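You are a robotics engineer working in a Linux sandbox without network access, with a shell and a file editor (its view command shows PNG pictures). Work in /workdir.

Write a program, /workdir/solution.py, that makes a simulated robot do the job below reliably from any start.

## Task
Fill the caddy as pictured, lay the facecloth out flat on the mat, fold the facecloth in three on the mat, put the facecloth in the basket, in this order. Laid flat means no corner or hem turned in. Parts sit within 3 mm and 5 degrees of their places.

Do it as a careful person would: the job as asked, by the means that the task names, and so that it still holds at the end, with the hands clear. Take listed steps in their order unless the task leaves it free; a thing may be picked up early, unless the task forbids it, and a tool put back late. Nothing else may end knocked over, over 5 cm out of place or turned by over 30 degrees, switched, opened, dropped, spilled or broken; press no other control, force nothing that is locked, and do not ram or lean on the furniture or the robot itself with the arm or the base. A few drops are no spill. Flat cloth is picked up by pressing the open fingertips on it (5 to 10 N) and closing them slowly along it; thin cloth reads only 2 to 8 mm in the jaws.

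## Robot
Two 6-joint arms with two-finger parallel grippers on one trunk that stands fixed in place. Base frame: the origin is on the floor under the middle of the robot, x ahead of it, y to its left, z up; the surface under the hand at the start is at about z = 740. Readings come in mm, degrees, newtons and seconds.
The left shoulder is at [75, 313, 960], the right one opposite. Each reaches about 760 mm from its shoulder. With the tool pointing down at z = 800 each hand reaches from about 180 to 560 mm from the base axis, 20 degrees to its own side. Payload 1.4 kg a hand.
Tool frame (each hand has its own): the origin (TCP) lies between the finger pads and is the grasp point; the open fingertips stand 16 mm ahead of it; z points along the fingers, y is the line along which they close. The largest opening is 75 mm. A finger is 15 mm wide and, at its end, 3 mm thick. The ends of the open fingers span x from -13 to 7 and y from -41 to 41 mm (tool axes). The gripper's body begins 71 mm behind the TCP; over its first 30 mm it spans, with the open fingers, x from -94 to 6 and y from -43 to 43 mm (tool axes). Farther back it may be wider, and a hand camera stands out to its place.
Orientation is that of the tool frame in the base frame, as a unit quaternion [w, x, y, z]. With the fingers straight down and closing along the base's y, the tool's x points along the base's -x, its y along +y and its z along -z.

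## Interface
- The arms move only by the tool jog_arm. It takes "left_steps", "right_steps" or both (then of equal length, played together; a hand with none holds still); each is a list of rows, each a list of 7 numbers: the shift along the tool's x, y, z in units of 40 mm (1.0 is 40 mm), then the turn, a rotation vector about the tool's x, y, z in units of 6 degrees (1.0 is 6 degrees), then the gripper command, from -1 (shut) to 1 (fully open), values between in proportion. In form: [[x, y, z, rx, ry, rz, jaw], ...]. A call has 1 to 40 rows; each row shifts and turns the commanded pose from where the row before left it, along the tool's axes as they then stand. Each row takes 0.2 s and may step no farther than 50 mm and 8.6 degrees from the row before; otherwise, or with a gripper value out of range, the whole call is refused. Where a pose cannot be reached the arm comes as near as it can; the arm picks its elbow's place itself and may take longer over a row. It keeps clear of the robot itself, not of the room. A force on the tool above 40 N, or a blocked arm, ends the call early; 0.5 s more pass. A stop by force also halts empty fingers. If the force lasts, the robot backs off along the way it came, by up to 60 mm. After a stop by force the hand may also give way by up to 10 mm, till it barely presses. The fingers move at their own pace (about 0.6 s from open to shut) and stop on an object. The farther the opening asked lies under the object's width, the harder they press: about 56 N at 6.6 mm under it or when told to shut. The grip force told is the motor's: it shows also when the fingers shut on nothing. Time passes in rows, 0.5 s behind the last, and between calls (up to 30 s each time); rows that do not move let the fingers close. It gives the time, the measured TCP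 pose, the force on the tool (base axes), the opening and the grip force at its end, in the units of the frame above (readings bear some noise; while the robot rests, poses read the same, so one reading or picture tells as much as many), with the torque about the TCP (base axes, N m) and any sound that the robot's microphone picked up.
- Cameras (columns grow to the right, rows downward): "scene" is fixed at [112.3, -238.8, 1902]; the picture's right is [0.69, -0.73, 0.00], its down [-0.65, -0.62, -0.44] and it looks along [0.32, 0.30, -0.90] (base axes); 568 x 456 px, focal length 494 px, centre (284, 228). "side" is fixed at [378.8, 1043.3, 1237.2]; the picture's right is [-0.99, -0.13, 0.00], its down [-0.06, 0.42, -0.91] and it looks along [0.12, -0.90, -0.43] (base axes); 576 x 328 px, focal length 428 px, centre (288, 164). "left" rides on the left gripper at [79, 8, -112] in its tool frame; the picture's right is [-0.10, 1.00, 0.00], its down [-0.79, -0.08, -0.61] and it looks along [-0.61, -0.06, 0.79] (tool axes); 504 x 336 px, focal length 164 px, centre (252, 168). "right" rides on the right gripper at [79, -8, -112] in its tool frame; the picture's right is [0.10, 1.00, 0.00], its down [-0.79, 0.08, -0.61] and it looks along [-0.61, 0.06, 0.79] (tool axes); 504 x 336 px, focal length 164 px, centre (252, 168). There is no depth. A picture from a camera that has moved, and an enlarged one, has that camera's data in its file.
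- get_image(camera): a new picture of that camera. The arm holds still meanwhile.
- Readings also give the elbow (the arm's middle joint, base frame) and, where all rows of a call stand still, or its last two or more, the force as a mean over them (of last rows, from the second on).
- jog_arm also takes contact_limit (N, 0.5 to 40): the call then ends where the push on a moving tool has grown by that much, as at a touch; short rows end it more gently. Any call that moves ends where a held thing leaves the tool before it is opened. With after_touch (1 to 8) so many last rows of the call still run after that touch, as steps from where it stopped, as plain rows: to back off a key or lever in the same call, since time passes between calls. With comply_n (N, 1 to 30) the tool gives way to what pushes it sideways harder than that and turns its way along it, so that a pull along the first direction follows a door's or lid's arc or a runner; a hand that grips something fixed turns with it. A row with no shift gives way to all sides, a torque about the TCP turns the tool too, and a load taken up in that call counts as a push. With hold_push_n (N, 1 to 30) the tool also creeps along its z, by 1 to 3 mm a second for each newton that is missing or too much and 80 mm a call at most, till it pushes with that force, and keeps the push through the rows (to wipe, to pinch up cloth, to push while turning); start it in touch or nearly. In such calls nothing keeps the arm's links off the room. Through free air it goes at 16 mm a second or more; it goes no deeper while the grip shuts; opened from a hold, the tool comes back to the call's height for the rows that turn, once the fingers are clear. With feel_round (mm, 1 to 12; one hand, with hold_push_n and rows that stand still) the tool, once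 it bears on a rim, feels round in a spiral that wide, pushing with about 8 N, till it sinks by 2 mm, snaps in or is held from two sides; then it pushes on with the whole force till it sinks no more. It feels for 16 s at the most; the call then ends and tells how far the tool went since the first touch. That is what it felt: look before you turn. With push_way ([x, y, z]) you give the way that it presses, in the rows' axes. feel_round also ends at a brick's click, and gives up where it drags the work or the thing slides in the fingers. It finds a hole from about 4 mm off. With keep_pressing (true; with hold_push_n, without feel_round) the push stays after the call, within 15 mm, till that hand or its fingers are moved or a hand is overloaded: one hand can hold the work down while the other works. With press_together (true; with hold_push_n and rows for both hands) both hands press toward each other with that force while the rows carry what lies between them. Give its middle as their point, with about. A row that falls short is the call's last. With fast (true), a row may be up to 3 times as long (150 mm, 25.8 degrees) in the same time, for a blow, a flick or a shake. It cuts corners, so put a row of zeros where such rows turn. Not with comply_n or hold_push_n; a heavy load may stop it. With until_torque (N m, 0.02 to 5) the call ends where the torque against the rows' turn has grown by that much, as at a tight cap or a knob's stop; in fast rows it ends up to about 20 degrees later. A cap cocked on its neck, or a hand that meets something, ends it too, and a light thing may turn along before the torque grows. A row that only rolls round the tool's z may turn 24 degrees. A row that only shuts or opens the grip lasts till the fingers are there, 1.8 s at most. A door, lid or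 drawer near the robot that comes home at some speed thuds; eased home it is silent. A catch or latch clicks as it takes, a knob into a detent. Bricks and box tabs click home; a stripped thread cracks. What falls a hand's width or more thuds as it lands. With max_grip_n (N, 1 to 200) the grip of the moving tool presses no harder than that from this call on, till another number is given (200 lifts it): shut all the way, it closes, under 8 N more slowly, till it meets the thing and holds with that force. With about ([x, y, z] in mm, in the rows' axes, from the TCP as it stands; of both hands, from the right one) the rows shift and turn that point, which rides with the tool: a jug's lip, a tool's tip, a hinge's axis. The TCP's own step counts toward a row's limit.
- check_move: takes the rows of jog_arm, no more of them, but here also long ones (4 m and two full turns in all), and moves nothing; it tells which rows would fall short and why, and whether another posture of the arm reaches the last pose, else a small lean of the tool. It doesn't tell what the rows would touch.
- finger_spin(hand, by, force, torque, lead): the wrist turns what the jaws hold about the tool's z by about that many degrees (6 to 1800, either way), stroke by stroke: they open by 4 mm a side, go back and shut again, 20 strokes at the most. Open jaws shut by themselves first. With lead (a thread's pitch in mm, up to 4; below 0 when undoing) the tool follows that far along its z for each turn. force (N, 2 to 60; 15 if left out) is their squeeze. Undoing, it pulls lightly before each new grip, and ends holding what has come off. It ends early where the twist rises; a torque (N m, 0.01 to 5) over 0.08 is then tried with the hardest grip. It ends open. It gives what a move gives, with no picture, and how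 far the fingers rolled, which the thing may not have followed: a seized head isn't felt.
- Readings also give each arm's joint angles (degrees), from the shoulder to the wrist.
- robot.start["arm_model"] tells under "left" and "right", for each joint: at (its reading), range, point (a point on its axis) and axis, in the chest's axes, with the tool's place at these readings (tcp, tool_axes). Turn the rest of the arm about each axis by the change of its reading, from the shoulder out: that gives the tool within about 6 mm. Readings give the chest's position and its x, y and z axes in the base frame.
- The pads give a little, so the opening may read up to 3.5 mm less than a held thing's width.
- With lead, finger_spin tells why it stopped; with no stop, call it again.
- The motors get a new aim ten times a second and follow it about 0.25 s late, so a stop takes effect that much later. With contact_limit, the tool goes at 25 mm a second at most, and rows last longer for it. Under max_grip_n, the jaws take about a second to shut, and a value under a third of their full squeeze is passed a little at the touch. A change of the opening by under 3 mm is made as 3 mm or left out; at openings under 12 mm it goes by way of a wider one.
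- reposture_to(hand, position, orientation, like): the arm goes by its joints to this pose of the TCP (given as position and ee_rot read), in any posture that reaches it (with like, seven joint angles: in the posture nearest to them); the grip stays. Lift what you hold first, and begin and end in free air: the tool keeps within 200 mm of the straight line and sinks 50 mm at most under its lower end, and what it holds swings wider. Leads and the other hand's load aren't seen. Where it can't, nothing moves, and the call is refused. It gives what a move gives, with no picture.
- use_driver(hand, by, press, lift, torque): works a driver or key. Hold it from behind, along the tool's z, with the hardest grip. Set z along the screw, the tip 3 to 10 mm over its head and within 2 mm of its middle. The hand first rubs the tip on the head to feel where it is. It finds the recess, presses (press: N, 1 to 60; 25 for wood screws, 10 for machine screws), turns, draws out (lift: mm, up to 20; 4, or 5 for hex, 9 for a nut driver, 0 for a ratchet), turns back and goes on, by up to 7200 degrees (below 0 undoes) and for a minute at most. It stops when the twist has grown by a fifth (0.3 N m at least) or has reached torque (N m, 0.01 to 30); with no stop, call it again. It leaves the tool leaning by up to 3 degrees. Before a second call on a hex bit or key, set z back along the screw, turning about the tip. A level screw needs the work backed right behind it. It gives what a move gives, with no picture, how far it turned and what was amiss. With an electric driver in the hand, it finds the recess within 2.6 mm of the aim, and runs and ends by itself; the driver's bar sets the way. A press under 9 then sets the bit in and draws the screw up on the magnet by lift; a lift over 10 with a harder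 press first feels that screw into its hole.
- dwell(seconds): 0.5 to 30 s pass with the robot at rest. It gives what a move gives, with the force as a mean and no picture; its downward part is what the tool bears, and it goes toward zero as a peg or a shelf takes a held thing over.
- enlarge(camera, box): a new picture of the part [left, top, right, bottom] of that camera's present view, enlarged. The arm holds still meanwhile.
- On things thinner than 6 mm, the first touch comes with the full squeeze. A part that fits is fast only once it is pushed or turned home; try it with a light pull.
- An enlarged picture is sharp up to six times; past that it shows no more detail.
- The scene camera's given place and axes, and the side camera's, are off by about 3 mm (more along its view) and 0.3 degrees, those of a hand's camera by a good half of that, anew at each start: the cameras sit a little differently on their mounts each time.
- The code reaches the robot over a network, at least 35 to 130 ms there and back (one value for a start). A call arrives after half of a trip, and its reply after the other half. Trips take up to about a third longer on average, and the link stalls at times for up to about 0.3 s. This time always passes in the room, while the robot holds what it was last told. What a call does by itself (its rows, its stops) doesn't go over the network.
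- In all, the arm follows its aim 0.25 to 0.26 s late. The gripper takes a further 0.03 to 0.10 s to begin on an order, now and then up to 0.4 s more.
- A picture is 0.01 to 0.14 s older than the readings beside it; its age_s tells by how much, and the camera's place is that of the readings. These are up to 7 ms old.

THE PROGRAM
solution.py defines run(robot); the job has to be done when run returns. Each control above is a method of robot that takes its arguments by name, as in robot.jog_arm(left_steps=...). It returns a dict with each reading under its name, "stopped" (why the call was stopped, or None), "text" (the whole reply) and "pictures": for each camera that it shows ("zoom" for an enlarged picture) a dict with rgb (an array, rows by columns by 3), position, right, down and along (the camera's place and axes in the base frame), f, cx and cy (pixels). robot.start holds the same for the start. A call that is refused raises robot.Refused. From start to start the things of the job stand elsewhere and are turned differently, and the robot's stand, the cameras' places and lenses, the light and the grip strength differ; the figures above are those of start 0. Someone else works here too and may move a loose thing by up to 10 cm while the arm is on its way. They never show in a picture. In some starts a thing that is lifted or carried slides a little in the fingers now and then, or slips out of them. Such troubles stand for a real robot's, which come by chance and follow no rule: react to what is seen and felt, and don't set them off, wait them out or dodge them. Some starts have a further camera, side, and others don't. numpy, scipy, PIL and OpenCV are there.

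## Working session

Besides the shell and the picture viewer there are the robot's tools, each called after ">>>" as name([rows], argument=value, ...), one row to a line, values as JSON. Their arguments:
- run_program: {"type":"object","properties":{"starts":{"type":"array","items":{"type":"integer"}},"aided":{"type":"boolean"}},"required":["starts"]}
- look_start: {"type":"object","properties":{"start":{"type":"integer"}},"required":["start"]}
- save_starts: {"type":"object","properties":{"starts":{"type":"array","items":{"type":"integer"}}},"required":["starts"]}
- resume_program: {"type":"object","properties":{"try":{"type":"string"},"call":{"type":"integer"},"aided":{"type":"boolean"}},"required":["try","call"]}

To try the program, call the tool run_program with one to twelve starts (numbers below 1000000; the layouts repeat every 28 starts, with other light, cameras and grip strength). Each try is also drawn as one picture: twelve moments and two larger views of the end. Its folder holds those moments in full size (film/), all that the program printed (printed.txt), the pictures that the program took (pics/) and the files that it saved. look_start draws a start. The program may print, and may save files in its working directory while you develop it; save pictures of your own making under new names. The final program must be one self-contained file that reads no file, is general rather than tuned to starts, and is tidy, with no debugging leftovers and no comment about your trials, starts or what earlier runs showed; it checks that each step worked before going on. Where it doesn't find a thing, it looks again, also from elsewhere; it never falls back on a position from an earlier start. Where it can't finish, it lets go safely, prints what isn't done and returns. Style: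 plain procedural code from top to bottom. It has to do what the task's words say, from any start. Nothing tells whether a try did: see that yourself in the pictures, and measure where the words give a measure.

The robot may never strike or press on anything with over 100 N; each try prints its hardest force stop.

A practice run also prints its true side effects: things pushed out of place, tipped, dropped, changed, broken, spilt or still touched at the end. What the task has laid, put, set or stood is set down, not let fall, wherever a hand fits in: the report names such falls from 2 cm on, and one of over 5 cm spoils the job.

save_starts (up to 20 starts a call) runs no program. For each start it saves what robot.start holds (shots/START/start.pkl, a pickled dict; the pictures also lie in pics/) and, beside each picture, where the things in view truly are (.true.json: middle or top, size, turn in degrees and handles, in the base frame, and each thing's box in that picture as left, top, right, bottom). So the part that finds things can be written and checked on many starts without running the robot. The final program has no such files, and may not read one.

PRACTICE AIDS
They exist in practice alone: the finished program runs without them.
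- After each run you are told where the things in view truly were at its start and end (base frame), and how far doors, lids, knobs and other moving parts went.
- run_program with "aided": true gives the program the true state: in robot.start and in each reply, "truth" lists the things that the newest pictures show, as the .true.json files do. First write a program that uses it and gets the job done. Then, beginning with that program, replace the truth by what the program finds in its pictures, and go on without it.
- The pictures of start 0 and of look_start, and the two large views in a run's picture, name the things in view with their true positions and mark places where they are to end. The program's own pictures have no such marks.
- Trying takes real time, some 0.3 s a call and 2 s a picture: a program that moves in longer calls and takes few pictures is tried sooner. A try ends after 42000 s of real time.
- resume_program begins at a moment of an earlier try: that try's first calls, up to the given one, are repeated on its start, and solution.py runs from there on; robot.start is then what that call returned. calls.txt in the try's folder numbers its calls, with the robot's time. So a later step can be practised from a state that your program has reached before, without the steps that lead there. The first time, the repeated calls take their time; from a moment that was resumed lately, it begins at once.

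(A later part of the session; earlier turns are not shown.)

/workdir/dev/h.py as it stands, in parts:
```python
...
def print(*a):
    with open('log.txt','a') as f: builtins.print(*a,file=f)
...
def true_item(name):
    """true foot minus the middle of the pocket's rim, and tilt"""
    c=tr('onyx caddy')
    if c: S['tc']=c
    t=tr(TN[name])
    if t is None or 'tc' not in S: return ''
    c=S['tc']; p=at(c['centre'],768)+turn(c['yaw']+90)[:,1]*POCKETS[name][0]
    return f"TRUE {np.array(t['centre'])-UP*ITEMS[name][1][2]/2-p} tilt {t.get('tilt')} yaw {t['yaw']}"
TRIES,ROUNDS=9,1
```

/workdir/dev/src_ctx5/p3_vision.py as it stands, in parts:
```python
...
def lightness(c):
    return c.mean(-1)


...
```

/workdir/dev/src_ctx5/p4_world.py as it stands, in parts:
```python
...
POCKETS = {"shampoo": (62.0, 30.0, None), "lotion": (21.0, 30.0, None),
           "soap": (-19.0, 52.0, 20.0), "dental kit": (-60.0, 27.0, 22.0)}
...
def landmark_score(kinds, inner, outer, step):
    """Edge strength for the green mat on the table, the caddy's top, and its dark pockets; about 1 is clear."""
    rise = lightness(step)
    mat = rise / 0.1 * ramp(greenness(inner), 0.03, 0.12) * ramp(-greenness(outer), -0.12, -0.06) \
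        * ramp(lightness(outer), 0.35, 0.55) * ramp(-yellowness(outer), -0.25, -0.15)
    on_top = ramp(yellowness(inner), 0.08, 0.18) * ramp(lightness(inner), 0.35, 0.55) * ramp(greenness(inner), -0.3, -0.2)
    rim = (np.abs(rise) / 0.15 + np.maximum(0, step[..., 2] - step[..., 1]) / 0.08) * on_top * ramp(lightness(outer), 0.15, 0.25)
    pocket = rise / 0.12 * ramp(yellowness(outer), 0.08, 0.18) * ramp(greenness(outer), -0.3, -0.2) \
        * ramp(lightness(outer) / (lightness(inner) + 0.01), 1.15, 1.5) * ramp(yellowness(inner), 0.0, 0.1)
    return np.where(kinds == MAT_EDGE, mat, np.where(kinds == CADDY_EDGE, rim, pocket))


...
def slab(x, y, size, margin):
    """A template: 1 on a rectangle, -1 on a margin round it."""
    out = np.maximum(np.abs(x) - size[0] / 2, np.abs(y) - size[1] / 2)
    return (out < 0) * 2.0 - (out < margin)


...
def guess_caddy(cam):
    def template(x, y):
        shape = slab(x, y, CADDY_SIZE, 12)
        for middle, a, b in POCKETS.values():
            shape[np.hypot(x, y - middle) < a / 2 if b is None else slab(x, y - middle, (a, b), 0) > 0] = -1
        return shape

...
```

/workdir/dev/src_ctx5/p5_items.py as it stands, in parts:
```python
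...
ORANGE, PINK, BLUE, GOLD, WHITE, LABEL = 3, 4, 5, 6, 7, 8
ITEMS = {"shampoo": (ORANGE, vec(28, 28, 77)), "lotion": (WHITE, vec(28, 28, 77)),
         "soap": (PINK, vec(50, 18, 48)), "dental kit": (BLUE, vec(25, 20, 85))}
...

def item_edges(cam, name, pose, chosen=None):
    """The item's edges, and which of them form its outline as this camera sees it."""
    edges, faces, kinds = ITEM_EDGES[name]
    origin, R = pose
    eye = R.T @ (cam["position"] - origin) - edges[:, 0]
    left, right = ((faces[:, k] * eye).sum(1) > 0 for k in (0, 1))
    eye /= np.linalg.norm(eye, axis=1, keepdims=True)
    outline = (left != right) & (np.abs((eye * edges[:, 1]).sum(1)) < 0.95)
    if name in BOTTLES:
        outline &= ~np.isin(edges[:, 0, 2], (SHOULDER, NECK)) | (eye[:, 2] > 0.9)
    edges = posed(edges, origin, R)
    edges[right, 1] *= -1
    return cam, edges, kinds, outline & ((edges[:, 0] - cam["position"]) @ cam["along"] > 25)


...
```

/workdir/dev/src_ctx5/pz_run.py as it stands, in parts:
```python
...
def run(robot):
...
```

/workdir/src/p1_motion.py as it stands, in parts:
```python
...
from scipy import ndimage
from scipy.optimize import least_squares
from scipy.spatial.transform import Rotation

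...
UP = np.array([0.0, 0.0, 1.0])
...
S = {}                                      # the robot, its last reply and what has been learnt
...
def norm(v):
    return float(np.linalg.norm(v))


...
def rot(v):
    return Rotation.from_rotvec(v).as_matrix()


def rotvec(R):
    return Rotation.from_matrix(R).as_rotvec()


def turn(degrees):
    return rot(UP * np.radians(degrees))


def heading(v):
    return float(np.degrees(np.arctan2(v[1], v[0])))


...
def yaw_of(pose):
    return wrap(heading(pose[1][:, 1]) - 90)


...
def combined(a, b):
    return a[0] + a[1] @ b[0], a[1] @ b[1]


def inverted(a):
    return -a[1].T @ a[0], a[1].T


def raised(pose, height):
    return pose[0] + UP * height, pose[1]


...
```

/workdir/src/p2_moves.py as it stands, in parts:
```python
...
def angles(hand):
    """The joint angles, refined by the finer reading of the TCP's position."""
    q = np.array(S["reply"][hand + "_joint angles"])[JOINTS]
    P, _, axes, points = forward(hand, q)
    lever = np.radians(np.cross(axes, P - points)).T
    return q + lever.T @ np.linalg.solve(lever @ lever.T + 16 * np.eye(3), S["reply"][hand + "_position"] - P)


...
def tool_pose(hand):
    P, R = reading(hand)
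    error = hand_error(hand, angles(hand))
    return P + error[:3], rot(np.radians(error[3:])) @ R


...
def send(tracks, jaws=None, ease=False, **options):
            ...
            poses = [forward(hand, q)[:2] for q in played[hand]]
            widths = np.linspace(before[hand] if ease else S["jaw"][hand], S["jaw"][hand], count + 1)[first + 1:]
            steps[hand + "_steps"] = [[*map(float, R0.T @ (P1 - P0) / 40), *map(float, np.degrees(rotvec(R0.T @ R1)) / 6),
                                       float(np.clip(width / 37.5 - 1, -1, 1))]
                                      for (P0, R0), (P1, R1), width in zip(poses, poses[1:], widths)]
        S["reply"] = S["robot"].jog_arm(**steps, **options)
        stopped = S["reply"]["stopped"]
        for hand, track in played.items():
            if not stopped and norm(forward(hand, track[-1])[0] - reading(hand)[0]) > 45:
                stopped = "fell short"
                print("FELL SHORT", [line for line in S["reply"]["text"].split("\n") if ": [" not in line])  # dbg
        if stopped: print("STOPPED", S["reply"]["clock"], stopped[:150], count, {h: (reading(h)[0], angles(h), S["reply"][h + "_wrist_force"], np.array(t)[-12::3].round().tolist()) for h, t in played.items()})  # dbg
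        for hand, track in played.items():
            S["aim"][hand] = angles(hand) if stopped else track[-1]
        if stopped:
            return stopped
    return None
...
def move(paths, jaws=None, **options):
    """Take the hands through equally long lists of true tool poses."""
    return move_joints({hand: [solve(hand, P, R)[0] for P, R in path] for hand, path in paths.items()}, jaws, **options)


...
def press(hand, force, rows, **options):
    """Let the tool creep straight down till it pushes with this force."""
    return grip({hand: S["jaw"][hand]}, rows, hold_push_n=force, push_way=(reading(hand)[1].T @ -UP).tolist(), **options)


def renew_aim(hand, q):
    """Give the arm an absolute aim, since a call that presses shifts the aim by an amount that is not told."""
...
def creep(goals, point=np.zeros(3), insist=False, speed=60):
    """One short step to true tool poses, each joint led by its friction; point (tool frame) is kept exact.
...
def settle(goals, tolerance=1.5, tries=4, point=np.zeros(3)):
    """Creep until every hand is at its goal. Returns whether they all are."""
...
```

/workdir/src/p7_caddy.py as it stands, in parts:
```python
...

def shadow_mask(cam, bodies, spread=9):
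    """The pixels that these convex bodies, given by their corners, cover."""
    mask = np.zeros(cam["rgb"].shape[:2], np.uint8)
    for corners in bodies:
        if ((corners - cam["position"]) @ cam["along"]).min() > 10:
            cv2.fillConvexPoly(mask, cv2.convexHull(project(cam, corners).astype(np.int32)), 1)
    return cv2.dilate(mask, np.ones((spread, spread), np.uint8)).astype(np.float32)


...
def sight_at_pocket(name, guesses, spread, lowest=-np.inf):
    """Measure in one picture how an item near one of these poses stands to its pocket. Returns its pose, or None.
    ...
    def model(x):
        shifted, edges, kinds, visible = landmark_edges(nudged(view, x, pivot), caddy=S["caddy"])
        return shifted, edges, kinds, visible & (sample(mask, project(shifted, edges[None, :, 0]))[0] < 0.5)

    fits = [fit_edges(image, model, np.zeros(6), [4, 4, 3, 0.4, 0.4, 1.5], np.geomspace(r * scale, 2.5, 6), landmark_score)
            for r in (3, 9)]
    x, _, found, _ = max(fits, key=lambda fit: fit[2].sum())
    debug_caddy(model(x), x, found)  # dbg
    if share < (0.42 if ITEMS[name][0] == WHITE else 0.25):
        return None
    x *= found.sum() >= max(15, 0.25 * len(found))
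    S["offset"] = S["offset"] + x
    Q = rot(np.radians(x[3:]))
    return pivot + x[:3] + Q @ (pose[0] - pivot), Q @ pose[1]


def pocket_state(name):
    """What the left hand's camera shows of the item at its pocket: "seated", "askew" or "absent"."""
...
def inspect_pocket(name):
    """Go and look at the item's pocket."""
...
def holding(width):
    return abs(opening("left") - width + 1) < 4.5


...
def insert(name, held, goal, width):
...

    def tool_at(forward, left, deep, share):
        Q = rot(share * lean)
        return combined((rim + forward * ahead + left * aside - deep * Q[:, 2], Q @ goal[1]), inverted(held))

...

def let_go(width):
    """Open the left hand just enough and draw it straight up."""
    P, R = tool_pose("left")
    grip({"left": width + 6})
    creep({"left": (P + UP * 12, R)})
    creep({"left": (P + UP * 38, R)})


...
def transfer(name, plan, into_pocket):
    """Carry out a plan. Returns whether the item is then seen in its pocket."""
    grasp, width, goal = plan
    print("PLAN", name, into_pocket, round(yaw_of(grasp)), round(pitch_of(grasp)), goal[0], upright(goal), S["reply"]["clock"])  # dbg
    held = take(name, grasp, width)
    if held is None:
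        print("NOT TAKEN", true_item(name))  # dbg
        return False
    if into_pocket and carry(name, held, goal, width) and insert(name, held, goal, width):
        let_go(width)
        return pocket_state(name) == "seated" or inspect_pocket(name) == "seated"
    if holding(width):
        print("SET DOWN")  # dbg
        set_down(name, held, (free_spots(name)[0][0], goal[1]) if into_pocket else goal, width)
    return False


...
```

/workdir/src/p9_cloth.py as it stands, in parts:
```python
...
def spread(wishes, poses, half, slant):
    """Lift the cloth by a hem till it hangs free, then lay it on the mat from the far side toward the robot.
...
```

```bash
cd /workdir && cat src/p8_see_cloth.py src/pz_run.py
```

```text
# ---------------------------------------------------------------- seeing the cloth and the basket

CLOTH = 290.0               # side of the facecloth
CLOTH_TOP = MAT_TOP + 3
BASKET_SIZE, BASKET_TOP = (150.0, 340.0), TABLE + 32


def warmth(c):
    """About 0.55 for the cloth, 0.4 for wicker and 0 or less for the table and the mat."""
    return (c[..., 0] - c[..., 2]) / (c[..., 0] + 0.15)


def goldenness(c):
    """About 0.38 for the cloth and 0.22 for wicker."""
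    return (c[..., 1] - c[..., 2]) / (c[..., 0] + 0.1)


def find_basket():
    place = S["mat"][:2] + [90, -400]
    grid = level_grid(place - [290, 400], place + [260, 300], (TABLE + BASKET_TOP) / 2, 2.0)
    for cam in views_of(place, [block(place, 200, 300, BASKET_TOP)]):
        colours = cv2.GaussianBlur(from_above(cam, balanced(cam), grid), (0, 0), 1.5)
        wicker = ramp(warmth(colours), 0.12, 0.28) * (1 - 0.55 * ramp(goldenness(colours), 0.28, 0.34))
        score, pose = best_matches(wicker, grid, lambda x, y: slab(x, y, BASKET_SIZE, 25), 215, np.arange(-48, 49, 4.0))[0]
        score, pose = best_matches(wicker, grid, lambda x, y: slab(x, y, BASKET_SIZE, 25), 215, pose[2] + np.arange(-3, 4.0))[0]
        print("basket", round(score, 2), pose)  # dbg
        if score > 0.45:
            S["basket"] = pose
            return True
    return False


def cloth_mask(cam, grid):
    """The largest patch of the cloth's colour on this grid; the basket and the caddy are told apart from it."""
    def hidden_by(place, size, top):
        body = block(place, size[0] / 2 + 5, size[1] / 2 + 5, top, place[2])
        return sample(shadow_mask(cam, [body], 1), project(cam, grid)) > 0.5

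    colours = from_above(cam, cv2.GaussianBlur(balanced(cam), (0, 0), 0.7), grid)
    golden = cv2.GaussianBlur(goldenness(colours), (0, 0), 1.5) > 0.315
    solid = ndimage.binary_closing(ndimage.binary_opening(golden, iterations=3), iterations=5)
    mask = (warmth(colours) > 0.27) & ~hidden_by(S["caddy"], CADDY_SIZE, CADDY_TOP + 60)
    mask &= solid | ~hidden_by(S["basket"], BASKET_SIZE, BASKET_TOP)
    labels, count = ndimage.label(ndimage.binary_opening(mask, iterations=1))
    core = ndimage.sum(golden, labels, np.arange(count + 1))
    return ndimage.binary_fill_holes(labels == core[1:].argmax() + 1) if count else mask & False


def outline_of(mask, grid):
    """Points a millimetre apart round the patch, anticlockwise as seen from above."""
    cells = max(cv2.findContours(mask.astype(np.uint8), cv2.RETR_EXTERNAL, cv2.CHAIN_APPROX_NONE)[0], key=len)[:, 0]
    points = ndimage.gaussian_filter1d(grid[cells[:, 1], cells[:, 0], :2], 1.5, axis=0, mode="wrap")
    if cv2.contourArea(points.astype(np.float32), oriented=True) < 0:
        points = points[::-1]
    points = np.r_[points, points[:1]]
    run = np.r_[0, np.cumsum(np.linalg.norm(np.diff(points, axis=0), axis=1))]
    return np.stack([np.interp(np.arange(run[-1]), run, points[:, k]) for k in (0, 1)], 1)


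def cross(a, b):
    return a[..., 0] * b[..., 1] - a[..., 1] * b[..., 0]


def leftward(v):
    return vec(-v[1], v[0])


def corners_of(outline, span=30):
    """The outline's corners in order.

    Blunt is how far a corner falls short of where its two edges meet; its flaw runs from 0,
    for a square corner with straight edges, to 1.3 for a fold or a bunched tip.
    """
    after, before = np.roll(outline, -span, 0) - outline, np.roll(outline, span, 0) - outline
    angle = np.degrees(np.arctan2(cross(after, before), (after * before).sum(1))) % 360
    corners = []
    for i in np.flatnonzero((angle == ndimage.minimum_filter1d(angle, 2 * span + 1, mode="wrap")) & (angle < 132)):
        around = np.roll(outline, -i, 0) - outline[i]
        a, b = unit(around[45] - around[14]), unit(around[-45] - around[-14])
        blunt = norm(around[14] + a * cross(around[-14] - around[14], b) / max(cross(a, b), 0.2))
        inward = heading(unit(around[70]) + unit(around[-70]))
        stray = np.abs([cross(around[:80], direction(inward - 45)), cross(around[-80:], direction(inward + 45))]).max()
        corners.append({"index": i, "point": outline[i], "inward": unit(a + b), "blunt": blunt,
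                        "angle": float(np.degrees(np.arctan2(cross(a, b), a @ b)) % 360),
                        "flaw": float(np.clip((stray - 4) / 12 + blunt / 25, 0, 1.3))})
    return corners


def describe_cloth(cam, low, high):
    grid = level_grid(low, high, CLOTH_TOP, 1.0)
    mask = cloth_mask(cam, grid)
    if mask.sum() < 6000:
        return None
    outline = outline_of(mask, grid)
    return {"outline": outline, "corners": corners_of(outline), "area": float(mask.sum()), "centre": grid[mask].mean(0)[:2]}


def look_at_cloth():
    """The cloth's outline, corners, area and centre as the scene camera sees them with the hands out of the way."""
    for cam in views_of(S["mat"][:2] - [50, 200]):
        cloth = describe_cloth(cam, S["mat"][:2] - [280, 750], S["mat"][:2] + [260, 400])
        if cloth is not None:
            low, high = cloth["outline"].min(0) - 30, cloth["outline"].max(0) + 30
            cam = scene_view(block((low + high) / 2, *(high - low) / 2, CLOTH_TOP))
            cloth = describe_cloth(cam, low, high) or cloth
            debug_cloth(cam, cloth)  # dbg
            return cloth
    return None


def edge_between(cloth, first, second):
    count = (second["index"] - first["index"]) % len(cloth["outline"])
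    return np.roll(cloth["outline"], -first["index"], 0)[:count + 1]


def bulge(edge):
    """The farthest that an edge strays from the straight line between its ends."""
    return float(np.abs(cross(edge - edge[0], unit(edge[-1] - edge[0]))).max())


def four_corners(cloth):
    """Near left, near right, far right and far left corner if the outline has just these four, else None."""
    corners = cloth["corners"]
    if len(corners) != 4:
        return None
    first = int(np.argmax([corner["point"] @ vec(-1, 1) for corner in corners]))
    return corners[first:] + corners[:first]


def lies_flat(cloth):
    """Whether the cloth shows its whole area and four full edges and corners, and lies square on the mat."""
    corners = four_corners(cloth)
    if corners is None:
        return False
    edges = [edge_between(cloth, a, b) for a, b in zip(corners, corners[1:] + corners[:1])]
    print("flat?", round(cloth["area"] / CLOTH ** 2, 3), [(round(norm(e[-1] - e[0])), round(bulge(e))) for e in edges], [(round(c["angle"]), round(c["blunt"])) for c in corners], round(beyond(cloth["outline"], S["mat"], MAT_SIZE).max()), round(heading(edges[0][0] - edges[0][-1]) - 90))  # dbg
    return (cloth["area"] > 0.95 * CLOTH ** 2
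            and all(norm(edge[-1] - edge[0]) > CLOTH - 22 and bulge(edge) < 14 for edge in edges)
            and all(abs(corner["angle"] - 90) < 15 and corner["blunt"] < 7 for corner in corners)
            and beyond(cloth["outline"], S["mat"], MAT_SIZE).max() < 3)


def strip_of(cloth):
    """Middle, direction (to the left), length and width of the least rectangle round the cloth."""
    centre, (a, b), angle = cv2.minAreaRect(cloth["outline"].astype(np.float32))
    along = direction(angle if a > b else angle + 90)
    return vec(*centre), along * np.sign(along[1]), max(a, b), min(a, b)


def is_folded(cloth, slack=0.0):
    """Whether the cloth forms an even strip of its full length and a third of its width."""
    _, _, length, width = strip_of(cloth)
    print("strip?", round(length), round(width), round(cloth["area"] / length / width, 2), round(cloth["area"] / CLOTH ** 2, 3))  # dbg
    return (abs(length - CLOTH) < 22 + slack and -14 - slack < width - CLOTH / 3 < 24 + slack
            and cloth["area"] > (0.84 - slack / 200) * length * width)


def is_in_basket(cloth):
    """Whether all of the cloth shows inside the basket's rim."""
    at_rim = on_level(S["scene"], project(S["scene"], np.c_[cloth["outline"], np.full(len(cloth["outline"]), CLOTH_TOP)]), BASKET_TOP)
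    print("over rim", round(beyond(at_rim, S["basket"], BASKET_SIZE).max(), 1))  # dbg
    return beyond(at_rim, S["basket"], BASKET_SIZE).max() < 2


# ---------------------------------------------------------------- the job

def do_job():
    """Returns what is not done, or None."""
    if not (find_mat() and find_caddy() and find_basket()):
        return "the whole job: the mat, the caddy or the basket was not found"
    for hand in HANDS:
        if not calibrate(hand):
            return f"the whole job: the {hand} hand's camera could not make out the mat"
        park([hand])
    for name in ITEMS:
        if not fill(name):
            print("RESULT", name, "FAILED"); continue  # dbg
            return f"filling the caddy, from the {name} on, and all steps with the facecloth"
    checkpoint("caddy")  # dbg
    for _ in range(ROUNDS):
        undone = "laying the facecloth flat, folding it and putting it in the basket"
        cloth = lay_flat()
        if cloth is None:
            break
        checkpoint("flat")  # dbg
        undone = "folding the facecloth and putting it in the basket"
        cloth = fold_in_three(cloth)
        if cloth is not None:
            checkpoint("folded")  # dbg
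            undone = "putting the folded facecloth in the basket"
            if put_in_basket(cloth):
                return None
    return undone


def run(robot):
    begin(robot)
    try:
        undone = do_job()
    except robot.Refused as refusal:
        undone = f"the rest of the job, since a move was refused ({refusal})"
        lower_and_release(HANDS)
    park()
    print("Done." if undone is None else f"Not done: {undone}.")
```

```bash
cd /workdir && cat src/p9_cloth.py; cat dev/build.py; cat dev/lint.py
```

```text
# ---------------------------------------------------------------- handling cloth

PINCH = 40.0                            # opening of the fingers before a pinch
GATHER = PINCH / 2 - 3                  # how far each finger travels in a pinch
SIDE_INSET, HEM_INSET = 26, 17          # where a corner is pinched
CLOTH_GRIP = 40.0


def fingertip_pose(p, yaw, pitch):
    """The tool pose whose lowest fingertip edges are at p."""
    R = attitude(yaw, pitch)
    return p - R @ vec(np.clip(pitch - 3, -13, 7), 0, 16), R


def reach_for(hand, p, yaw, least=0, most=80, lifts=(0,), room=3.0):
    """The steepest pose that puts the fingertips at p, heading as near to yaw as may be, or None.

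    Near the table the hand may lean less far, or its camera would touch.
    """
    swivel = wrap(yaw - heading(from_shoulder(hand, p)))
    for pitch in range(least, int(min(most, 43 + 0.4 * (p[2] - MAT_TOP))) + 1, 3):
        for keep in (1.0, 0.75) if pitch < 24 else (1.0, 0.75, 0.5, 0.25, 0.0):
            pose = fingertip_pose(p, yaw - (1 - keep) * swivel, pitch)
            if reachable(hand, [raised(pose, lift) for lift in lifts], room):
                return pose
    return None


def hand_body(hand, pose):
    return hand_points(PINCH) * [1, SIDE[hand], 1] @ pose[1].T + pose[0]


def hands_apart(poses):
    """The least gap between the two hands and forearms at these poses."""
    bodies = []
    for hand, (P, R) in poses.items():
        joints = forward(hand, solve(hand, P, R)[0])[3]
        links = np.r_[np.linspace(joints[2], joints[3], 6), np.linspace(joints[3], P - 110 * R[:, 2], 4)]
        body = hand_body(hand, (P, R))
        bodies.append((np.r_[body, links], np.r_[np.zeros(len(body)), np.full(len(links), 45)]))
    (a, ra), (b, rb) = bodies
    return float((np.linalg.norm(a[:, None] - b, axis=-1) - ra[:, None] - rb).min())


def clear_of_things(hand, pose):
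    points = hand_body(hand, pose)
    to_rim = np.maximum(np.abs(beyond(points, S["basket"], BASKET_SIZE) + 2), points[:, 2] - BASKET_TOP)
    return gap_to_things(points) > 12 and to_rim.min() > 7


def pinch_choices(hand, p, yaw, least):
    """Poses for a pinch at p, each with a cost for its lean and for its twist from the heading yaw."""
    swivel = wrap(yaw - heading(from_shoulder(hand, p)))
    for twist in (0, 10, 20, 35, 50, 70):
        for pitch in range(least, 44, 3):
            pose = fingertip_pose(at(p, CLOTH_TOP - 1), yaw - np.sign(swivel) * twist, pitch)
            if reachable(hand, [pose, raised(pose, 50)], 3) and clear_of_things(hand, pose):
                yield twist + 0.8 * pitch, pose
                break


def pinch_poses(wishes, least=0):
    """Poses for a pinch at (place, yaw) with each hand, clear of each other and of everything else, or None."""
    choices = product(*(islice(pinch_choices(hand, p, yaw, int(least)), 3) for hand, (p, yaw) in wishes.items()))
    for choice in sorted(choices, key=lambda choice: sum(cost for cost, _ in choice)):
        poses = {hand: pose for hand, (_, pose) in zip(wishes, choice)}
        if len(poses) == 1 or hands_apart(poses) > 40:
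            return poses
    return None


def shift_hands(shifts, rows, jaws=None, **options):
    """Shift the aims of the hands evenly over so many rows, while the fingers ease to their new opening."""
    tracks = {}
    for hand, shift in shifts.items():
        P, R = forward(hand, S["aim"][hand])[:2]
        tracks[hand] = [inverse(hand, P + share * shift, R, S["aim"][hand])[0] for share in np.arange(1, rows + 1) / rows]
    return send(tracks, jaws, ease=True, **options)


def toward_each_other(hands, distance):
    """For two hands, shifts along their closing lines by which they approach each other."""
    if len(hands) == 1:
        return {hand: np.zeros(3) for hand in hands}
    poses = {hand: tool_pose(hand) for hand in hands}
    across = poses["left"][0] - poses["right"][0]
    return {hand: -SIDE[hand] * distance * at(R[:, 1], 0) * np.sign(R[:, 1] @ across) for hand, (_, R) in poses.items()}


def holds_cloth(hands):
    return all(opening(hand) > 1.2 for hand in hands)


def bear_down(hands, push):
    """Let the fingertips sink till they press with this force, and keep them pressing."""
    for hand in hands:
        press(hand, push, 9)
        P, R = forward(hand, S["aim"][hand])[:2]
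        S["aim"][hand] = inverse(hand, at(P, reading(hand)[0][2] - 8), R, S["aim"][hand])[0]


def lift_off(hands):
    shift_hands({hand: UP * 30 for hand in hands}, 2)
    for hand in hands:
        renew_aim(hand, S["aim"][hand])


def pinch(poses, width=PINCH, shifts=None, push=6.5):
    """Press the open fingertips on the cloth, close them slowly and lift a little. Returns whether all hold cloth."""
    rise(poses, 880)
    over = {hand: reach_for(hand, at(pose[0], 880), yaw_of(pose), room=1) or raised(pose, 50) for hand, pose in poses.items()}
    if (move({hand: [over[hand], raised(pose, 50)] for hand, pose in poses.items()}, {hand: width for hand in poses}, straight=False)
            or move({hand: [raised(pose, 14)] for hand, pose in poses.items()}, speed=120)):
        return False
    settle({hand: raised(pose, 8) for hand, pose in poses.items()}, 3, 1)
    bear_down(poses, push)
    shift_hands(shifts or toward_each_other(poses, 0.8 * GATHER), int(width / 5), {hand: 0 for hand in poses}, max_grip_n=CLOTH_GRIP)
    grip({hand: 0 for hand in poses})
    for hand in poses: show(hand, "shut")  # dbg
    lift_off(poses)
    print("pinched", [opening(hand) for hand in poses])  # dbg
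    return holds_cloth(poses)


def poses_along(way):
    """Tool poses that take the fingertips through a list of {hand: (point, yaw)}, or None."""
    paths = {hand: [reach_for(hand, *wishes[hand], room=1.5) for wishes in way] for hand in way[0]}
    return None if any(pose is None for path in paths.values() for pose in path) else paths


def lead_cloth(way, speed=200, still=0):
    """Take the fingertips along this way. Returns whether they got there with the cloth."""
    paths = poses_along(way)
    if paths is None:
        print("UNREACHABLE", way)  # dbg
        return False
    stopped = move(paths, speed=speed, still=still)
    if stopped or not holds_cloth(paths): print("LOST CLOTH", stopped, [opening(h) for h in paths])  # dbg
    return not stopped and holds_cloth(paths)


def release(hands, width=PINCH):
    shift_hands(toward_each_other(hands, -GATHER - 4), 6, {hand: width for hand in hands})
    rise(hands, 850, speed=150)


def stroke_out(push):
    """Let go with both hands while they press and move apart, which smooths out what the fingers had gathered."""
    bear_down(HANDS, push)
    shift_hands(toward_each_other(HANDS, -36), 8, {hand: 60 for hand in HANDS})
    for hand in HANDS: show(hand, "stroked")  # dbg
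    lift_off(HANDS)
    rise(HANDS, 850, speed=150)


def lower_and_release(hands):
    """Set down whatever the hands still hold, straight below or nearby, and let go."""
    held = [hand for hand in hands if S["jaw"][hand] == 0 and holds_cloth([hand])]
    rise([hand for hand in hands if hand not in held], 880)
    spots = {}
    for hand in held:
        pose = tool_pose(hand)
        spot = at(pose[0], CLOTH_TOP + 12)
        spot[0] = np.clip(spot[0], S["mat"][0] - 130, S["mat"][0] + 90)
        while reach_for(hand, spot, yaw_of(pose)) is None and norm(from_shoulder(hand, spot)) > 400:
            spot[:2] -= 15 * unit(from_shoulder(hand, spot))
        spot[2] += 35 * (abs(beyond(spot, S["basket"], BASKET_SIZE)) < 30)
        spots[hand] = spot, yaw_of(pose)
    if spots:
        lead_cloth([spots], 150)
    for hand in hands:
        release([hand])


def hem_wishes(edge, inset):
    """Where and how the hands pinch a hem, so far from its ends. It runs from left to right, as the outline does."""
    wishes = {}
    for hand, line in zip(HANDS, (edge, edge[::-1])):
        inward = SIDE[hand] * leftward(unit(line[inset + 25] - line[inset - 15]))
        wishes[hand] = line[inset] + HEM_INSET * inward, heading(inward)
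    return wishes


# ---------------------------------------------------------------- laying the cloth flat

SLANT = 28.0                # a cloth laid this far askew offers one of its sides to the hands


def hems_of(cloth, wanted):
    """Stretches of the outline that may be hems within reach, the most promising first.

    Each comes with the heading in which it faces and the flaws of its ends; wanted is the heading preferred.
    """
    corners, hems = cloth["corners"], []
    ends = [(corner, corners[(i + step) % len(corners)]) for i, corner in enumerate(corners) for step in (1, 2)]
    for corner in corners:
        onward, back = ({"index": corner["index"] + run, "flaw": 1.5} for run in (250, -250))
        ends += [(corner, onward), (back, corner)]
    for pair in ends:
        edge, flaws = edge_between(cloth, *pair), [end["flaw"] for end in pair]
        facing, chord = heading(leftward(edge[-1] - edge[0])), norm(edge[-1] - edge[0])
        fault = (max(0, CLOTH - 15 - len(edge)) / 45 + max(0, len(edge) - CLOTH - 15) / 15 + (len(edge) - chord) / 40
                 + abs(facing - wanted) / 120 + 2 * min(flaws) + max(flaws))
        if chord > 170 and abs(facing) < 82 and fault < 6:
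            hems.append((fault, edge, facing, flaws))
    for h in sorted(hems, key=lambda hem: hem[0])[:3]: print("hem", h[1][0], len(h[1]), round(h[2]), np.round(h[3], 2).tolist(), round(h[0], 2))  # dbg
    return [hem[1:] for hem in sorted(hems, key=lambda hem: hem[0])]


def spread(wishes, poses, half, slant):
    """Lift the cloth by a hem till it hangs free, then lay it on the mat from the far side toward the robot.

    The hands are held 2 * half apart, and the cloth comes to lie turned by slant.
    """
    centre = S["mat"][:2] + [abs(slant) / 5 - 10, -0.6 * slant]
    twist = {hand: float(np.clip(wrap(yaw_of(poses[hand]) - wishes[hand][1]), -35, 35)) for hand in HANDS}

    def pair(ahead, z, turned, twisted=0.0):
        way = direction(turned * slant)
        return {hand: (at(centre + ahead * way + SIDE[hand] * half * leftward(way), z), turned * slant + twisted * twist[hand])
                for hand in HANDS}

    far, near = min(190, 728 - centre[0]), HEM_INSET - CLOTH / 2
    for turned in (0.6, 0.3, 0.0):
        lift = [{hand: (at(wishes[hand][0], 810), yaw_of(poses[hand])) for hand in HANDS},
                pair(-40, 900, 0), pair(50, 1030, 0), pair(far, 1030, turned)]
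        lay = [pair(far - 25, 995, turned), pair(far - 110, 915, 0.4 + 0.6 * turned), pair(far - 200, 830, 1, 0.5),
               pair(far - 270, 775, 1, 1), pair(near, 762, 1, 1), pair(near, MAT_TOP + 4, 1, 1)]
        if not slant or poses_along(lift[-1:] + lay[:2]):
            break
    print("ACTION spread", round(half), slant, turned, [(round(yaw_of(p)), round(pitch_of(p)), round(twist[h])) for h, p in poses.items()])  # dbg
    if pinch(poses) and lead_cloth(lift, still=2) and lead_cloth(lay, 170):
        stroke_out(5)
        return True
    lower_and_release(HANDS)
    return False


def drag(cloth, inset):
    """Take the cloth by a corner that sticks out and draw it across the mat, so that other corners come to light."""
    x, y = S["mat"][:2]
    way = 1 if cloth["centre"][1] < y + 60 else -1
    places = [(corner["point"] + inset * corner["inward"], heading(-corner["inward"]))
              for corner in sorted(cloth["corners"], key=lambda corner: corner["angle"] - way * corner["point"][1])]
    for hand, (p, yaw) in product(HANDS[::-way], places + [(cloth["centre"], 0.0)]):
        straight = heading(from_shoulder(hand, p))
        swivel = wrap(yaw - straight)
        poses = pinch_poses({hand: (p, straight + (np.clip(swivel, -100, 100) if abs(swivel) < 135 else wrap(swivel + 180)))})
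        if poses is not None:
            break
    else:
        return
    goal = vec(x - 15, y + way * 110)
    while reach_for(hand, at(goal, 790), 60 * way, most=30) is None and way * (goal[1] - y) > -100:
        goal[1] -= way * 10
    stages = [(at(p, 795), yaw_of(poses[hand]))]
    if way * (goal[1] - p[1]) < 180:
        stages += [(at(goal, 920), 30 * way), (vec(x - 30, y - way * 150, 1060), 30 * way)]
    stages += [(at(goal - [0, 20 * way], 790), 60 * way), (at(goal, CLOTH_TOP + 3), 60 * way)]
    print("ACTION drag", hand, p, goal, len(stages), round(yaw_of(poses[hand])), round(pitch_of(poses[hand])))  # dbg
    if pinch(poses) and lead_cloth([{hand: stage} for stage in stages], 150):
        release([hand])
    else:
        lower_and_release([hand])


def lay_flat():
    """Work the cloth until it is seen to lie flat on the mat. Returns it as seen, or None.

    A hem with two good corners is laid straight. Otherwise the cloth is laid askew, and then taken
    by the side next to the better corner, since that side falls open.
    """
    slant, spreads, laid, favour = 0.0, 0, 0.0, 0.2
    for attempt in range(TRIES + 1):
        cloth = look_at_cloth()
        if cloth is None or lies_flat(cloth):
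            return cloth
        if attempt == TRIES:
            return None
        share, inset = cloth["area"] / CLOTH ** 2, SIDE_INSET + (0, -4, 3)[attempt % 3]
        hopeless = beyond(cloth["centre"], S["mat"], MAT_SIZE) > 0 or spreads >= (3 if share < 0.58 else 9)
        for edge, facing, flaws in [] if hopeless else hems_of(cloth, slant - 90 * np.sign(slant)):
            wishes = hem_wishes(edge, inset)
            poses = pinch_poses(wishes)
            if poses is not None:
                break
        else:
            drag(cloth, inset + 11)
            slant, spreads, laid = 0.0, 0, 0.0
            continue
        whole = max(flaws) < 0.45 and len(edge) > CLOTH - 22
        repeated = abs(facing) < 30 and share < laid + 0.03
        turning = 0.0 if (whole or share > 0.92) and not repeated else SLANT * np.sign(flaws[1] - flaws[0] + favour)
        length = CLOTH - 2 if whole else min(CLOTH - 2, len(edge) + 12)
        spreads += 1
        if spread(wishes, poses, length / 2 - inset - GATHER + 2, turning):
            slant, laid, favour = turning, share * (turning == 0), -favour if turning else favour


# ---------------------------------------------------------------- folding, and into the basket

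# The way of the pinched hem in a fold: how far short of the far hem, and how high above the cloth.
FOLD_WAY = [(255, 22), (130, 140), (35, 70), (71, 30), (83, 10)]


def fold_in_three(cloth):
    """Carry the near hem out toward the far one and back, so that the cloth lies in three layers on its far third.

    Returns the cloth as then seen, or None unless it is an even strip on the mat.
    """
    near_left, near_right, far_right, far_left = four_corners(cloth)
    wishes = hem_wishes(edge_between(cloth, near_left, near_right), SIDE_INSET)
    across = unit(leftward(far_right["point"] - far_left["point"]))
    far_middle = (far_left["point"] + far_right["point"]) / 2
    half = norm(wishes["left"][0] - wishes["right"][0]) / 2 - GATHER + 7
    way = [{hand: (at(far_middle - short * across + SIDE[hand] * half * leftward(across), CLOTH_TOP + height), heading(across))
            for hand in HANDS} for short, height in FOLD_WAY]
    ends = [reach_for(hand, *way[-1][hand], room=1.5) for hand in HANDS]
    poses = pinch_poses(wishes, min(24, max(24 if pose is None else pitch_of(pose) for pose in ends)))
    if poses is None:
        return None
    print("ACTION fold", [round(pitch_of(p)) for p in poses.values()], [p and round(pitch_of(p)) for p in ends])  # dbg
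    if pinch(poses) and lead_cloth(way[:2], 130) and lead_cloth(way[2:], 110):
        stroke_out(3.5)
    else:
        lower_and_release(HANDS)
    cloth = look_at_cloth()
    side("folded", at(far_middle - 50 * across, 760), 170)  # dbg
    on_mat = cloth is not None and beyond(cloth["outline"], S["mat"], MAT_SIZE).max() < 8
    return cloth if on_mat and is_folded(cloth) else None


def draw_into_basket(cloth):
    """Grip all three layers at the strip's right end and draw it lengthwise over the rim into the basket."""
    centre, along, length, _ = strip_of(cloth)
    spine = cloth["outline"][np.abs(cross(along, cloth["outline"] - centre)) < 12]
    end = centre + along * ((spine - centre) @ along).min()
    width, held, yaw = 55.0, end + 46 * along, heading(along) - 90
    pose = reach_for("right", at(end + (width / 2 - 6) * along, CLOTH_TOP + 2), yaw, lifts=(0, 50))
    if pose is None:
        return
    # The inner finger rests on the cloth and stays put, while the outer one, rolled lower, sweeps the layers to it.
    R = rot(np.radians(7) * at(-leftward(along), 0)) @ pose[1]
    pose = pose[0] + (pose[1] - R) @ TIP, R
    basket, axis = S["basket"][:2], direction(S["basket"][2] + 90)
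    stop = basket - axis * (min(length, CLOTH + 5) / 2 - 36)
    last = next((z for z in range(754, 800, 4) if reach_for("right", at(stop, z), S["basket"][2], room=1.5)), 800)
    ahead = [at(basket + axis * 160, 815), at(basket, 815), at(stop + 20 * axis, max(785, last + 10))]
    way = [(at(held - 25 * along, 800), yaw)] + [(p, S["basket"][2]) for p in ahead if (held - p[:2]) @ axis > 35]
    way.append((at(stop, last), S["basket"][2]))
    print("ACTION basket", end, stop, last, round(pitch_of(pose)))  # dbg
    if pinch({"right": pose}, width, {"right": at(along, 0) * 0.45 * width}, 9) and lead_cloth([{"right": p} for p in way], 120):
        release(["right"], 45)
    else:
        lower_and_release(["right"])


def put_in_basket(cloth):
    """Returns whether the cloth is seen to lie in the basket, still folded."""
    find_basket()
    for _ in range(4):
        draw_into_basket(cloth)
        find_basket()
        cloth = look_at_cloth()
        if cloth is None or not is_folded(cloth, 25):
            return False
        if is_in_basket(cloth):
            return True
    return False
import glob,sys
FILES=lambda:sorted(glob.glob('/workdir/src/p*.py'))
def source(): return ''.join(l for f in FILES() for l in open(f) if not l.rstrip().endswith('# dbg'))
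def load(ns):
    for k in ('debug_fit','debug_caddy','debug_cloth','debug_case','show','side','true_item','checkpoint'): ns.setdefault(k,lambda *a:None)
    for f in FILES(): exec(compile(open(f).read(),f,'exec'),ns)
if __name__=='__main__': open(sys.argv[1] if len(sys.argv)>1 else '/workdir/solution.py','w').write(source())
import ast,sys,builtins; sys.path.insert(0,'/workdir/dev')
import build
src=build.source(); tree=ast.parse(src)
top=set()
for n in tree.body:
    if isinstance(n,ast.FunctionDef): top.add(n.name)
    elif isinstance(n,(ast.Import,ast.ImportFrom)): top|={(a.asname or a.name).split('.')[0] for a in n.names}
    else: top|={x.id for x in ast.walk(n) if isinstance(x,ast.Name) and isinstance(x.ctx,ast.Store) and isinstance(n,ast.Assign) and any(x in list(ast.walk(t)) for t in n.targets)}
used={x.id for x in ast.walk(tree) if isinstance(x,ast.Name) and isinstance(x.ctx,ast.Load)}
print('unused globals',sorted(top-used))
for f in [n for n in tree.body if isinstance(n,ast.FunctionDef)]:
    loc={x.id for x in ast.walk(f) if isinstance(x,ast.Name) and isinstance(x.ctx,ast.Store)}|{a.arg for x in ast.walk(f) if isinstance(x,ast.arguments) for a in x.args+x.kwonlyargs+[y for y in (x.vararg,x.kwarg) if y]}|{x.name for x in ast.walk(f) if isinstance(x,(ast.FunctionDef,ast.ExceptHandler)) and x is not f}
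    ld={x.id for x in ast.walk(f) if isinstance(x,ast.Name) and isinstance(x.ctx,ast.Load)}
    und=ld-loc-top-set(dir(builtins)); un=loc-ld-{'_',None,f.name}; sh=(loc&top)
    if und or un or sh: print(f.name,'undefined',und or '','unused',un or '','shadows',sh or '')
print(len(src.splitlines()),'lines; longest',max(map(len,src.splitlines())))
```

```bash
cd /workdir && grep -h "caddy fit" runs/017_start*/log.txt | awk '{n=$(NF); f=$(NF-1); printf "%d/%d ", f, n; if (f<15 || f<0.25*n) bad++} END {print "\nbad", bad, NR}'; grep -h -E "held change|swept soap|BLOCKED" runs/017_start12[4-7]/log.txt | cut -c1-220 | head -70
```

```text
176/179 135/145 156/198 121/176 68/110 42/104 46/64 31/49 172/184 126/145 177/183 128/174 101/115 92/110 47/57 40/48 150/214 80/162 128/184 95/173 93/116 96/120 100/126 91/115 95/128 94/117 64/103 62/78 39/48 167/180 123/144 170/191 130/171 100/117 79/109 50/59 35/49 137/180 78/139 130/184 88/171 75/111 82/121 49/101 40/60 50/70 49/65 55/70 51/69 26/50 169/192 127/145 132/161 160/204 76/173 80/133 87/126 47/106 40/64 29/50 154/203 94/145 165/203 102/178 88/116 93/118 93/120 49/100 53/65 29/48 114/146 118/132 169/184 142/165 94/112 71/92 49/54 37/39 166/176 125/142 160/194 112/176 84/106 71/106 34/56 33/48 212/226 119/171 176/193 140/173 92/112 78/103 46/49 35/39 153/204 127/170 124/127 109/136 86/91 57/95 47/54 45/60 170/179 111/145 186/198 101/173 89/105 105/127 100/118 100/123 104/125 92/125 96/131 101/118 102/118 99/115 101/136 56/116 48/59 41/48 
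bad  120
held change [ 0.8 -0.8  4.5] [ 0.  -0.5  0. ] foot [-4.6 -1.6  7.1] TRUE [-11.   -3.    7.5] tilt 6 yaw 178.0
held change [ 0.5 -1.1  1.9] [-0.5  2.2  0.4] foot [-3.1 -1.  12. ] TRUE [-11.   -1.   13.5] tilt 6 yaw 93.0
held change [2.3 0.7 2.9] [-0.2  0.  -0.4] foot [-5.8 -1.5 10.7] TRUE [-9. -5. 11.] tilt 8 yaw 91.0
swept soap [  0.6   0.8 -11.5] TRUE [  0.  -1. -10.] tilt 0 yaw 90.0 134.5
held change [0.3 0.5 2.8] [0.  1.9 0.4] foot [-5.  -1.2 11.5] TRUE [-12.   -6.   13.5] tilt 9 yaw -89.0
held change [ 1.9 -1.8  1.9] [-0.4  0.7  0.2] foot [-5.9 -2.7  8.9] TRUE [-12.   -4.    8.5] tilt 6 yaw -147.0
held change [ 2.2 -2.3  3.9] [ 0.3 -0.6  0.2] foot [-7.7 -2.1  6.1] TRUE [-13.   -2.    5.5] tilt 5 yaw 49.0
held change [ 0.9 -0.3  1.6] [-0.4 -0.1  0.2] foot [-4.6 -2.  12.2] TRUE [-8. -5. 13.] tilt 8 yaw -90.0
swept soap [ -0.2   0.7 -12.7] TRUE [ -1.  -1. -11.] tilt 1 yaw -90.0 133.2
held change [ 0.2 -0.1  2.2] [-0.6  1.5  0.8] foot [-4.1 -1.5 10.6] TRUE [-12.   -7.   13.5] tilt 10 yaw -90.0
held change [-3.1  0.4  2.3] [-0.1 -0.   0.2] foot [-2.4  1.  10.9] TRUE [-9.   1.  12.5] tilt 6 yaw -154.0
held change [-2.1  0.7  2. ] [ 0.4  0.4 -0.2] foot [-3.9  1.5  8.9] TRUE [-11.    2.   10.5] tilt 7 yaw -135.0
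held change [ 1.8 -0.2  2. ] [-0.4  1.6  0.3] foot [-4.8 -1.2 10.4] TRUE [-7. -5. 11.] tilt 172 yaw 90.0
swept soap [ 2.1  1.2 -2.9] TRUE [ 1. -1. -1.] tilt 178 yaw 90.0 187.7
BLOCKED 2.8804629693921697
held change [-0.2 -0.1  0.1] [-0.1 -0.2 -0. ] foot [-3.8 -1.7 14.3] TRUE [-7. -5. 15.] tilt 172 yaw 90.0
swept soap [ 3.6  1.1 -3.6] TRUE [ 2. -1. -1.] tilt 178 yaw 90.0 199.6
BLOCKED 3.600518100367708
held change [ 0.  -1.7 -0.6] [-0.   0.3  0.4] foot [-3.7 -2.3 13.8] TRUE [-7. -6. 15.] tilt 172 yaw 90.0
swept soap [ 1.5 -0.4 -3.4] TRUE [ 0. -1. -1.] tilt 178 yaw 90.0 208.5
BLOCKED 3.3522504313452828
held change [ 0.1 -0.6 -0.7] [-0.3 -0.4 -0.1] foot [-4.  -0.9 12.3] TRUE [-7. -5. 13.] tilt 172 yaw 90.0
swept soap [ 5.3  2.  -0.6] TRUE [4. 3. 1.] tilt 178 yaw 90.0 218.2
BLOCKED 0.6477487439162815
held change [0.6 2.  0.7] [ 0.6  1.3 -0.4] foot [-4.5  1.7 12.4] TRUE [-7. -1. 13.] tilt 172 yaw 90.0
swept soap [ 2.8  3.7 -2.1] TRUE [1. 2. 1.] tilt 178 yaw 90.0 227.2
BLOCKED 2.0645738515412404
held change [-0.8 -0.3  1.5] [-0.1  0.3 -0.1] foot [-3.4 -2.3 10.7] TRUE [-6. -6. 12.] tilt 172 yaw 90.0
swept soap [ -0.2   0.9 -13.8] TRUE [ -1.  -1. -12.] tilt 180 yaw 90.0 271.1
held change [-2.4 -1.2  3.3] [-0.3  0.2 -0.1] foot [ 6.  -3.7 18.2] TRUE [-4.  -9.  22.5] tilt 10 yaw -90.0
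held change [2.6 1.6 4.4] [-0.1 -1.7 -0.2] foot [-4.9  0.9  9.8] TRUE [-11.    0.    9.5] tilt 6 yaw 130.0
held change [-0.   0.8  2.3] [ 0.3 -0.7 -0.2] foot [-3.4  1.2 10.7] TRUE [-10.    1.   10.5] tilt 7 yaw 70.0
held change [ 2.1 -0.8  2.2] [-0.4  0.6  0.1] foot [-3.6 -2.6 12.8] TRUE [-7. -6. 14.] tilt 8 yaw 90.0
swept soap [ -0.3   0.8 -12.6] TRUE [ -1.   0. -10.] tilt 1 yaw 90.0 136.3
held change [ 2.  -0.8  2.4] [ 0.  -0.2 -0.2] foot [-4.6 -2.4 11.3] TRUE [-11.   -8.   12.5] tilt 9 yaw -89.0
```

```bash
cd /workdir && cp -r src dev/src_ctx6 && python3 - <<'EOF'
import re
def sub(f,a,b,n=1):
    s=open(f).read(); assert s.count(a)>=1,(f,a); 
    if n==1: assert s.count(a)==1,(f,a,s.count(a))
    open(f,'w').write(s.replace(a,b))
p7='src/p7_caddy.py'
sub(p7,'''    if share < (0.42 if ITEMS[name][0] == WHITE else 0.25):
        return None
    x *= found.sum() >= max(15, 0.25 * len(found))
''','''    if share < (0.42 if ITEMS[name][0] == WHITE else 0.25) or found.sum() < max(15, 0.25 * len(found)):
        return None
''')
sub(p7,'''        return pocket_state(name) == "seated" or inspect_pocket(name) == "seated"''','''        return pocket_state(name) == "seated"''')
s=open(p7).read()
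a=s.index('    def tool_at(forward, left, deep, share):'); b=s.index('def let_go(width):')
s=s[:a]+'''    def tool_at(onward, left, deep, share):
        Q = rot(share * lean)
        return combined((rim + onward * ahead + left * aside - deep * Q[:, 2], Q @ goal[1]), inverted(held))

    def foot():
        """How far the item's foot is ahead of the pocket's middle, to the left of it, and below its rim."""
        return np.array([ahead, aside, -UP]) @ (combined(tool_pose("left"), held)[0] - rim)

    S["offset"] = np.zeros(6)
    move({"left": [tool_at(0, 0, -17 - dip, 1)]}, speed=100)
    for onward, left, across in ((2.5, 2, 0), (4, 3.5, 2), (1.5, 1, -2), (5.5, 2.5, 3), (3, 5, -3)):
        left, sweep = (left, -5.0) if square else (across, -across)
        settle({"left": tool_at(0, 0, -15 - dip, 1)}, 3, 2, held[0])
        tool = tool_pose("left")
        seen = sight_at_pocket(name, [combined(tool, held)], [2.5, 1.5, 1.3, 1.5, 3, 1.5]) if holding(width) else None
        if seen is None:
            return False
        print("held change", combined(inverted(tool), seen)[0] - held[0], np.degrees(rotvec(combined(inverted(tool), seen)[1] @ held[1].T)), "foot", seen[0] - rim, true_item(name))  # dbg
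        held = combined(inverted(tool), seen)
        if not square:
            goal = goal[0], turn(heading(ahead) - yaw_of(combined(goal, inverted(held)))) @ goal[1]
        settle({"left": tool_at(onward, left, -dip - 4, 1)}, 1.3, 4, held[0])
        creep({"left": tool_at(onward, left, 5, 1)}, held[0])
        print(" touch", foot())  # dbg
        for firmness in (1.0, 1.7):
            if foot()[2] < 4.5:
                creep({"left": tool_at(-6 * firmness, sweep * firmness, foot()[2] + 3, 1)}, held[0])
                print(" slid", foot())  # dbg
        for where in ((-2.5, sweep / 2, 11, 1), (-1.5, sweep / 3, 13, 0.5), (0, 0, 14, 0)):
            creep({"left": tool_at(*where)}, held[0])
            print(" right", foot())  # dbg
        print("swept", name, combined(tool_pose("left"), held)[0] - rim, true_item(name), S["reply"]["clock"])  # dbg
        if foot()[2] > 8:
            for deep in (19, 25):
                creep({"left": tool_at(0, 0, deep, 0)}, held[0], insist=True)
            print("sunk", combined(tool_pose("left"), held)[0] - rim, true_item(name), S["reply"]["left_wrist_force"])  # dbg
            if foot()[2] < 18:
                press("left", 7, 12, feel_round=3)
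                renew_aim("left", angles("left"))
                print("after feel", combined(tool_pose("left"), held)[0] - rim, true_item(name), S["reply"]["clock"], S["reply"]["left_wrist_force"])  # dbg
            if foot()[2] > 15:
                return holding(width)
        print("BLOCKED", foot())  # dbg
        creep({"left": raised(tool_pose("left"), 12 + max(0, foot()[2]))})
    return False


'''+s[b:]
open(p7,'w').write(s)
sub(p7,'def shadow_mask(cam, bodies, spread=9):','def shadow_mask(cam, bodies, margin=9):')
sub(p7,'np.ones((spread, spread), np.uint8)','np.ones((margin, margin), np.uint8)')
sub('src/p1_motion.py','from scipy.optimize import least_squares\n','')
sub('src/p2_moves.py','if not stopped and norm(forward','if not (stopped or ease) and norm(forward')
sub('src/p5_items.py','def item_edges(cam, name, pose, chosen=None):','def item_edges(cam, name, pose):')
p9='src/p9_cloth.py'
sub(p9,'def spread(wishes, poses, half, slant):','def lay_out(wishes, poses, half, slant):')
sub(p9,'if spread(wishes, poses,','if lay_out(wishes, poses,')
sub(p9,'''({"index": corner["index"] + run, "flaw": 1.5} for run in (250, -250))''','''({"index": corner["index"] + length, "flaw": 1.5} for length in (250, -250))''')
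sub(p9,'''SLANT = 28.0                # a cloth laid this far askew offers one of its sides to the hands
''','''SLANT = 28.0                # a cloth laid this far askew offers one of its sides to the hands
TRIES = 22                  # moves allowed for getting the cloth flat
''')
sub('src/pz_run.py','''def do_job():''','''ROUNDS = 4                  # how often the cloth may be laid out afresh


def do_job():''')
p8='src/p8_see_cloth.py'
sub(p8,'''    run = np.r_[0, np.cumsum''','''    lengths = np.r_[0, np.cumsum''')
sub(p8,'np.interp(np.arange(run[-1]), run, points[:, k])','np.interp(np.arange(lengths[-1]), lengths, points[:, k])')
p4='src/p4_world.py'
sub(p4,'''    rise = lightness(step)
    mat = rise / 0.1''','''    lighter = lightness(step)
    mat = lighter / 0.1''')
sub(p4,'np.abs(rise)','np.abs(lighter)')
sub(p4,'pocket = rise / 0.12','pocket = lighter / 0.12')
sub(p4,'''        for middle, a, b in POCKETS.values():
            shape[np.hypot(x, y - middle) < a / 2 if b is None else slab(x, y - middle, (a, b), 0) > 0] = -1''','''        for centre, a, b in POCKETS.values():
            shape[np.hypot(x, y - centre) < a / 2 if b is None else slab(x, y - centre, (a, b), 0) > 0] = -1''')
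EOF
python3 dev/lint.py; sed -i 's/^TRIES,ROUNDS=9,1/TRIES,ROUNDS=14,2/' dev/h.py; python3 dev/build.py /workdir/solution.py; python3 -c "
import ast;ast.parse(open('/workdir/solution.py').read())"; grep -n "dbg\|print(" solution.py; awk 'length>130' solution.py | wc -l
```

```text
unused globals ['run']
1940 lines; longest 134
1940:    print("Done." if undone is None else f"Not done: {undone}.")
5
```

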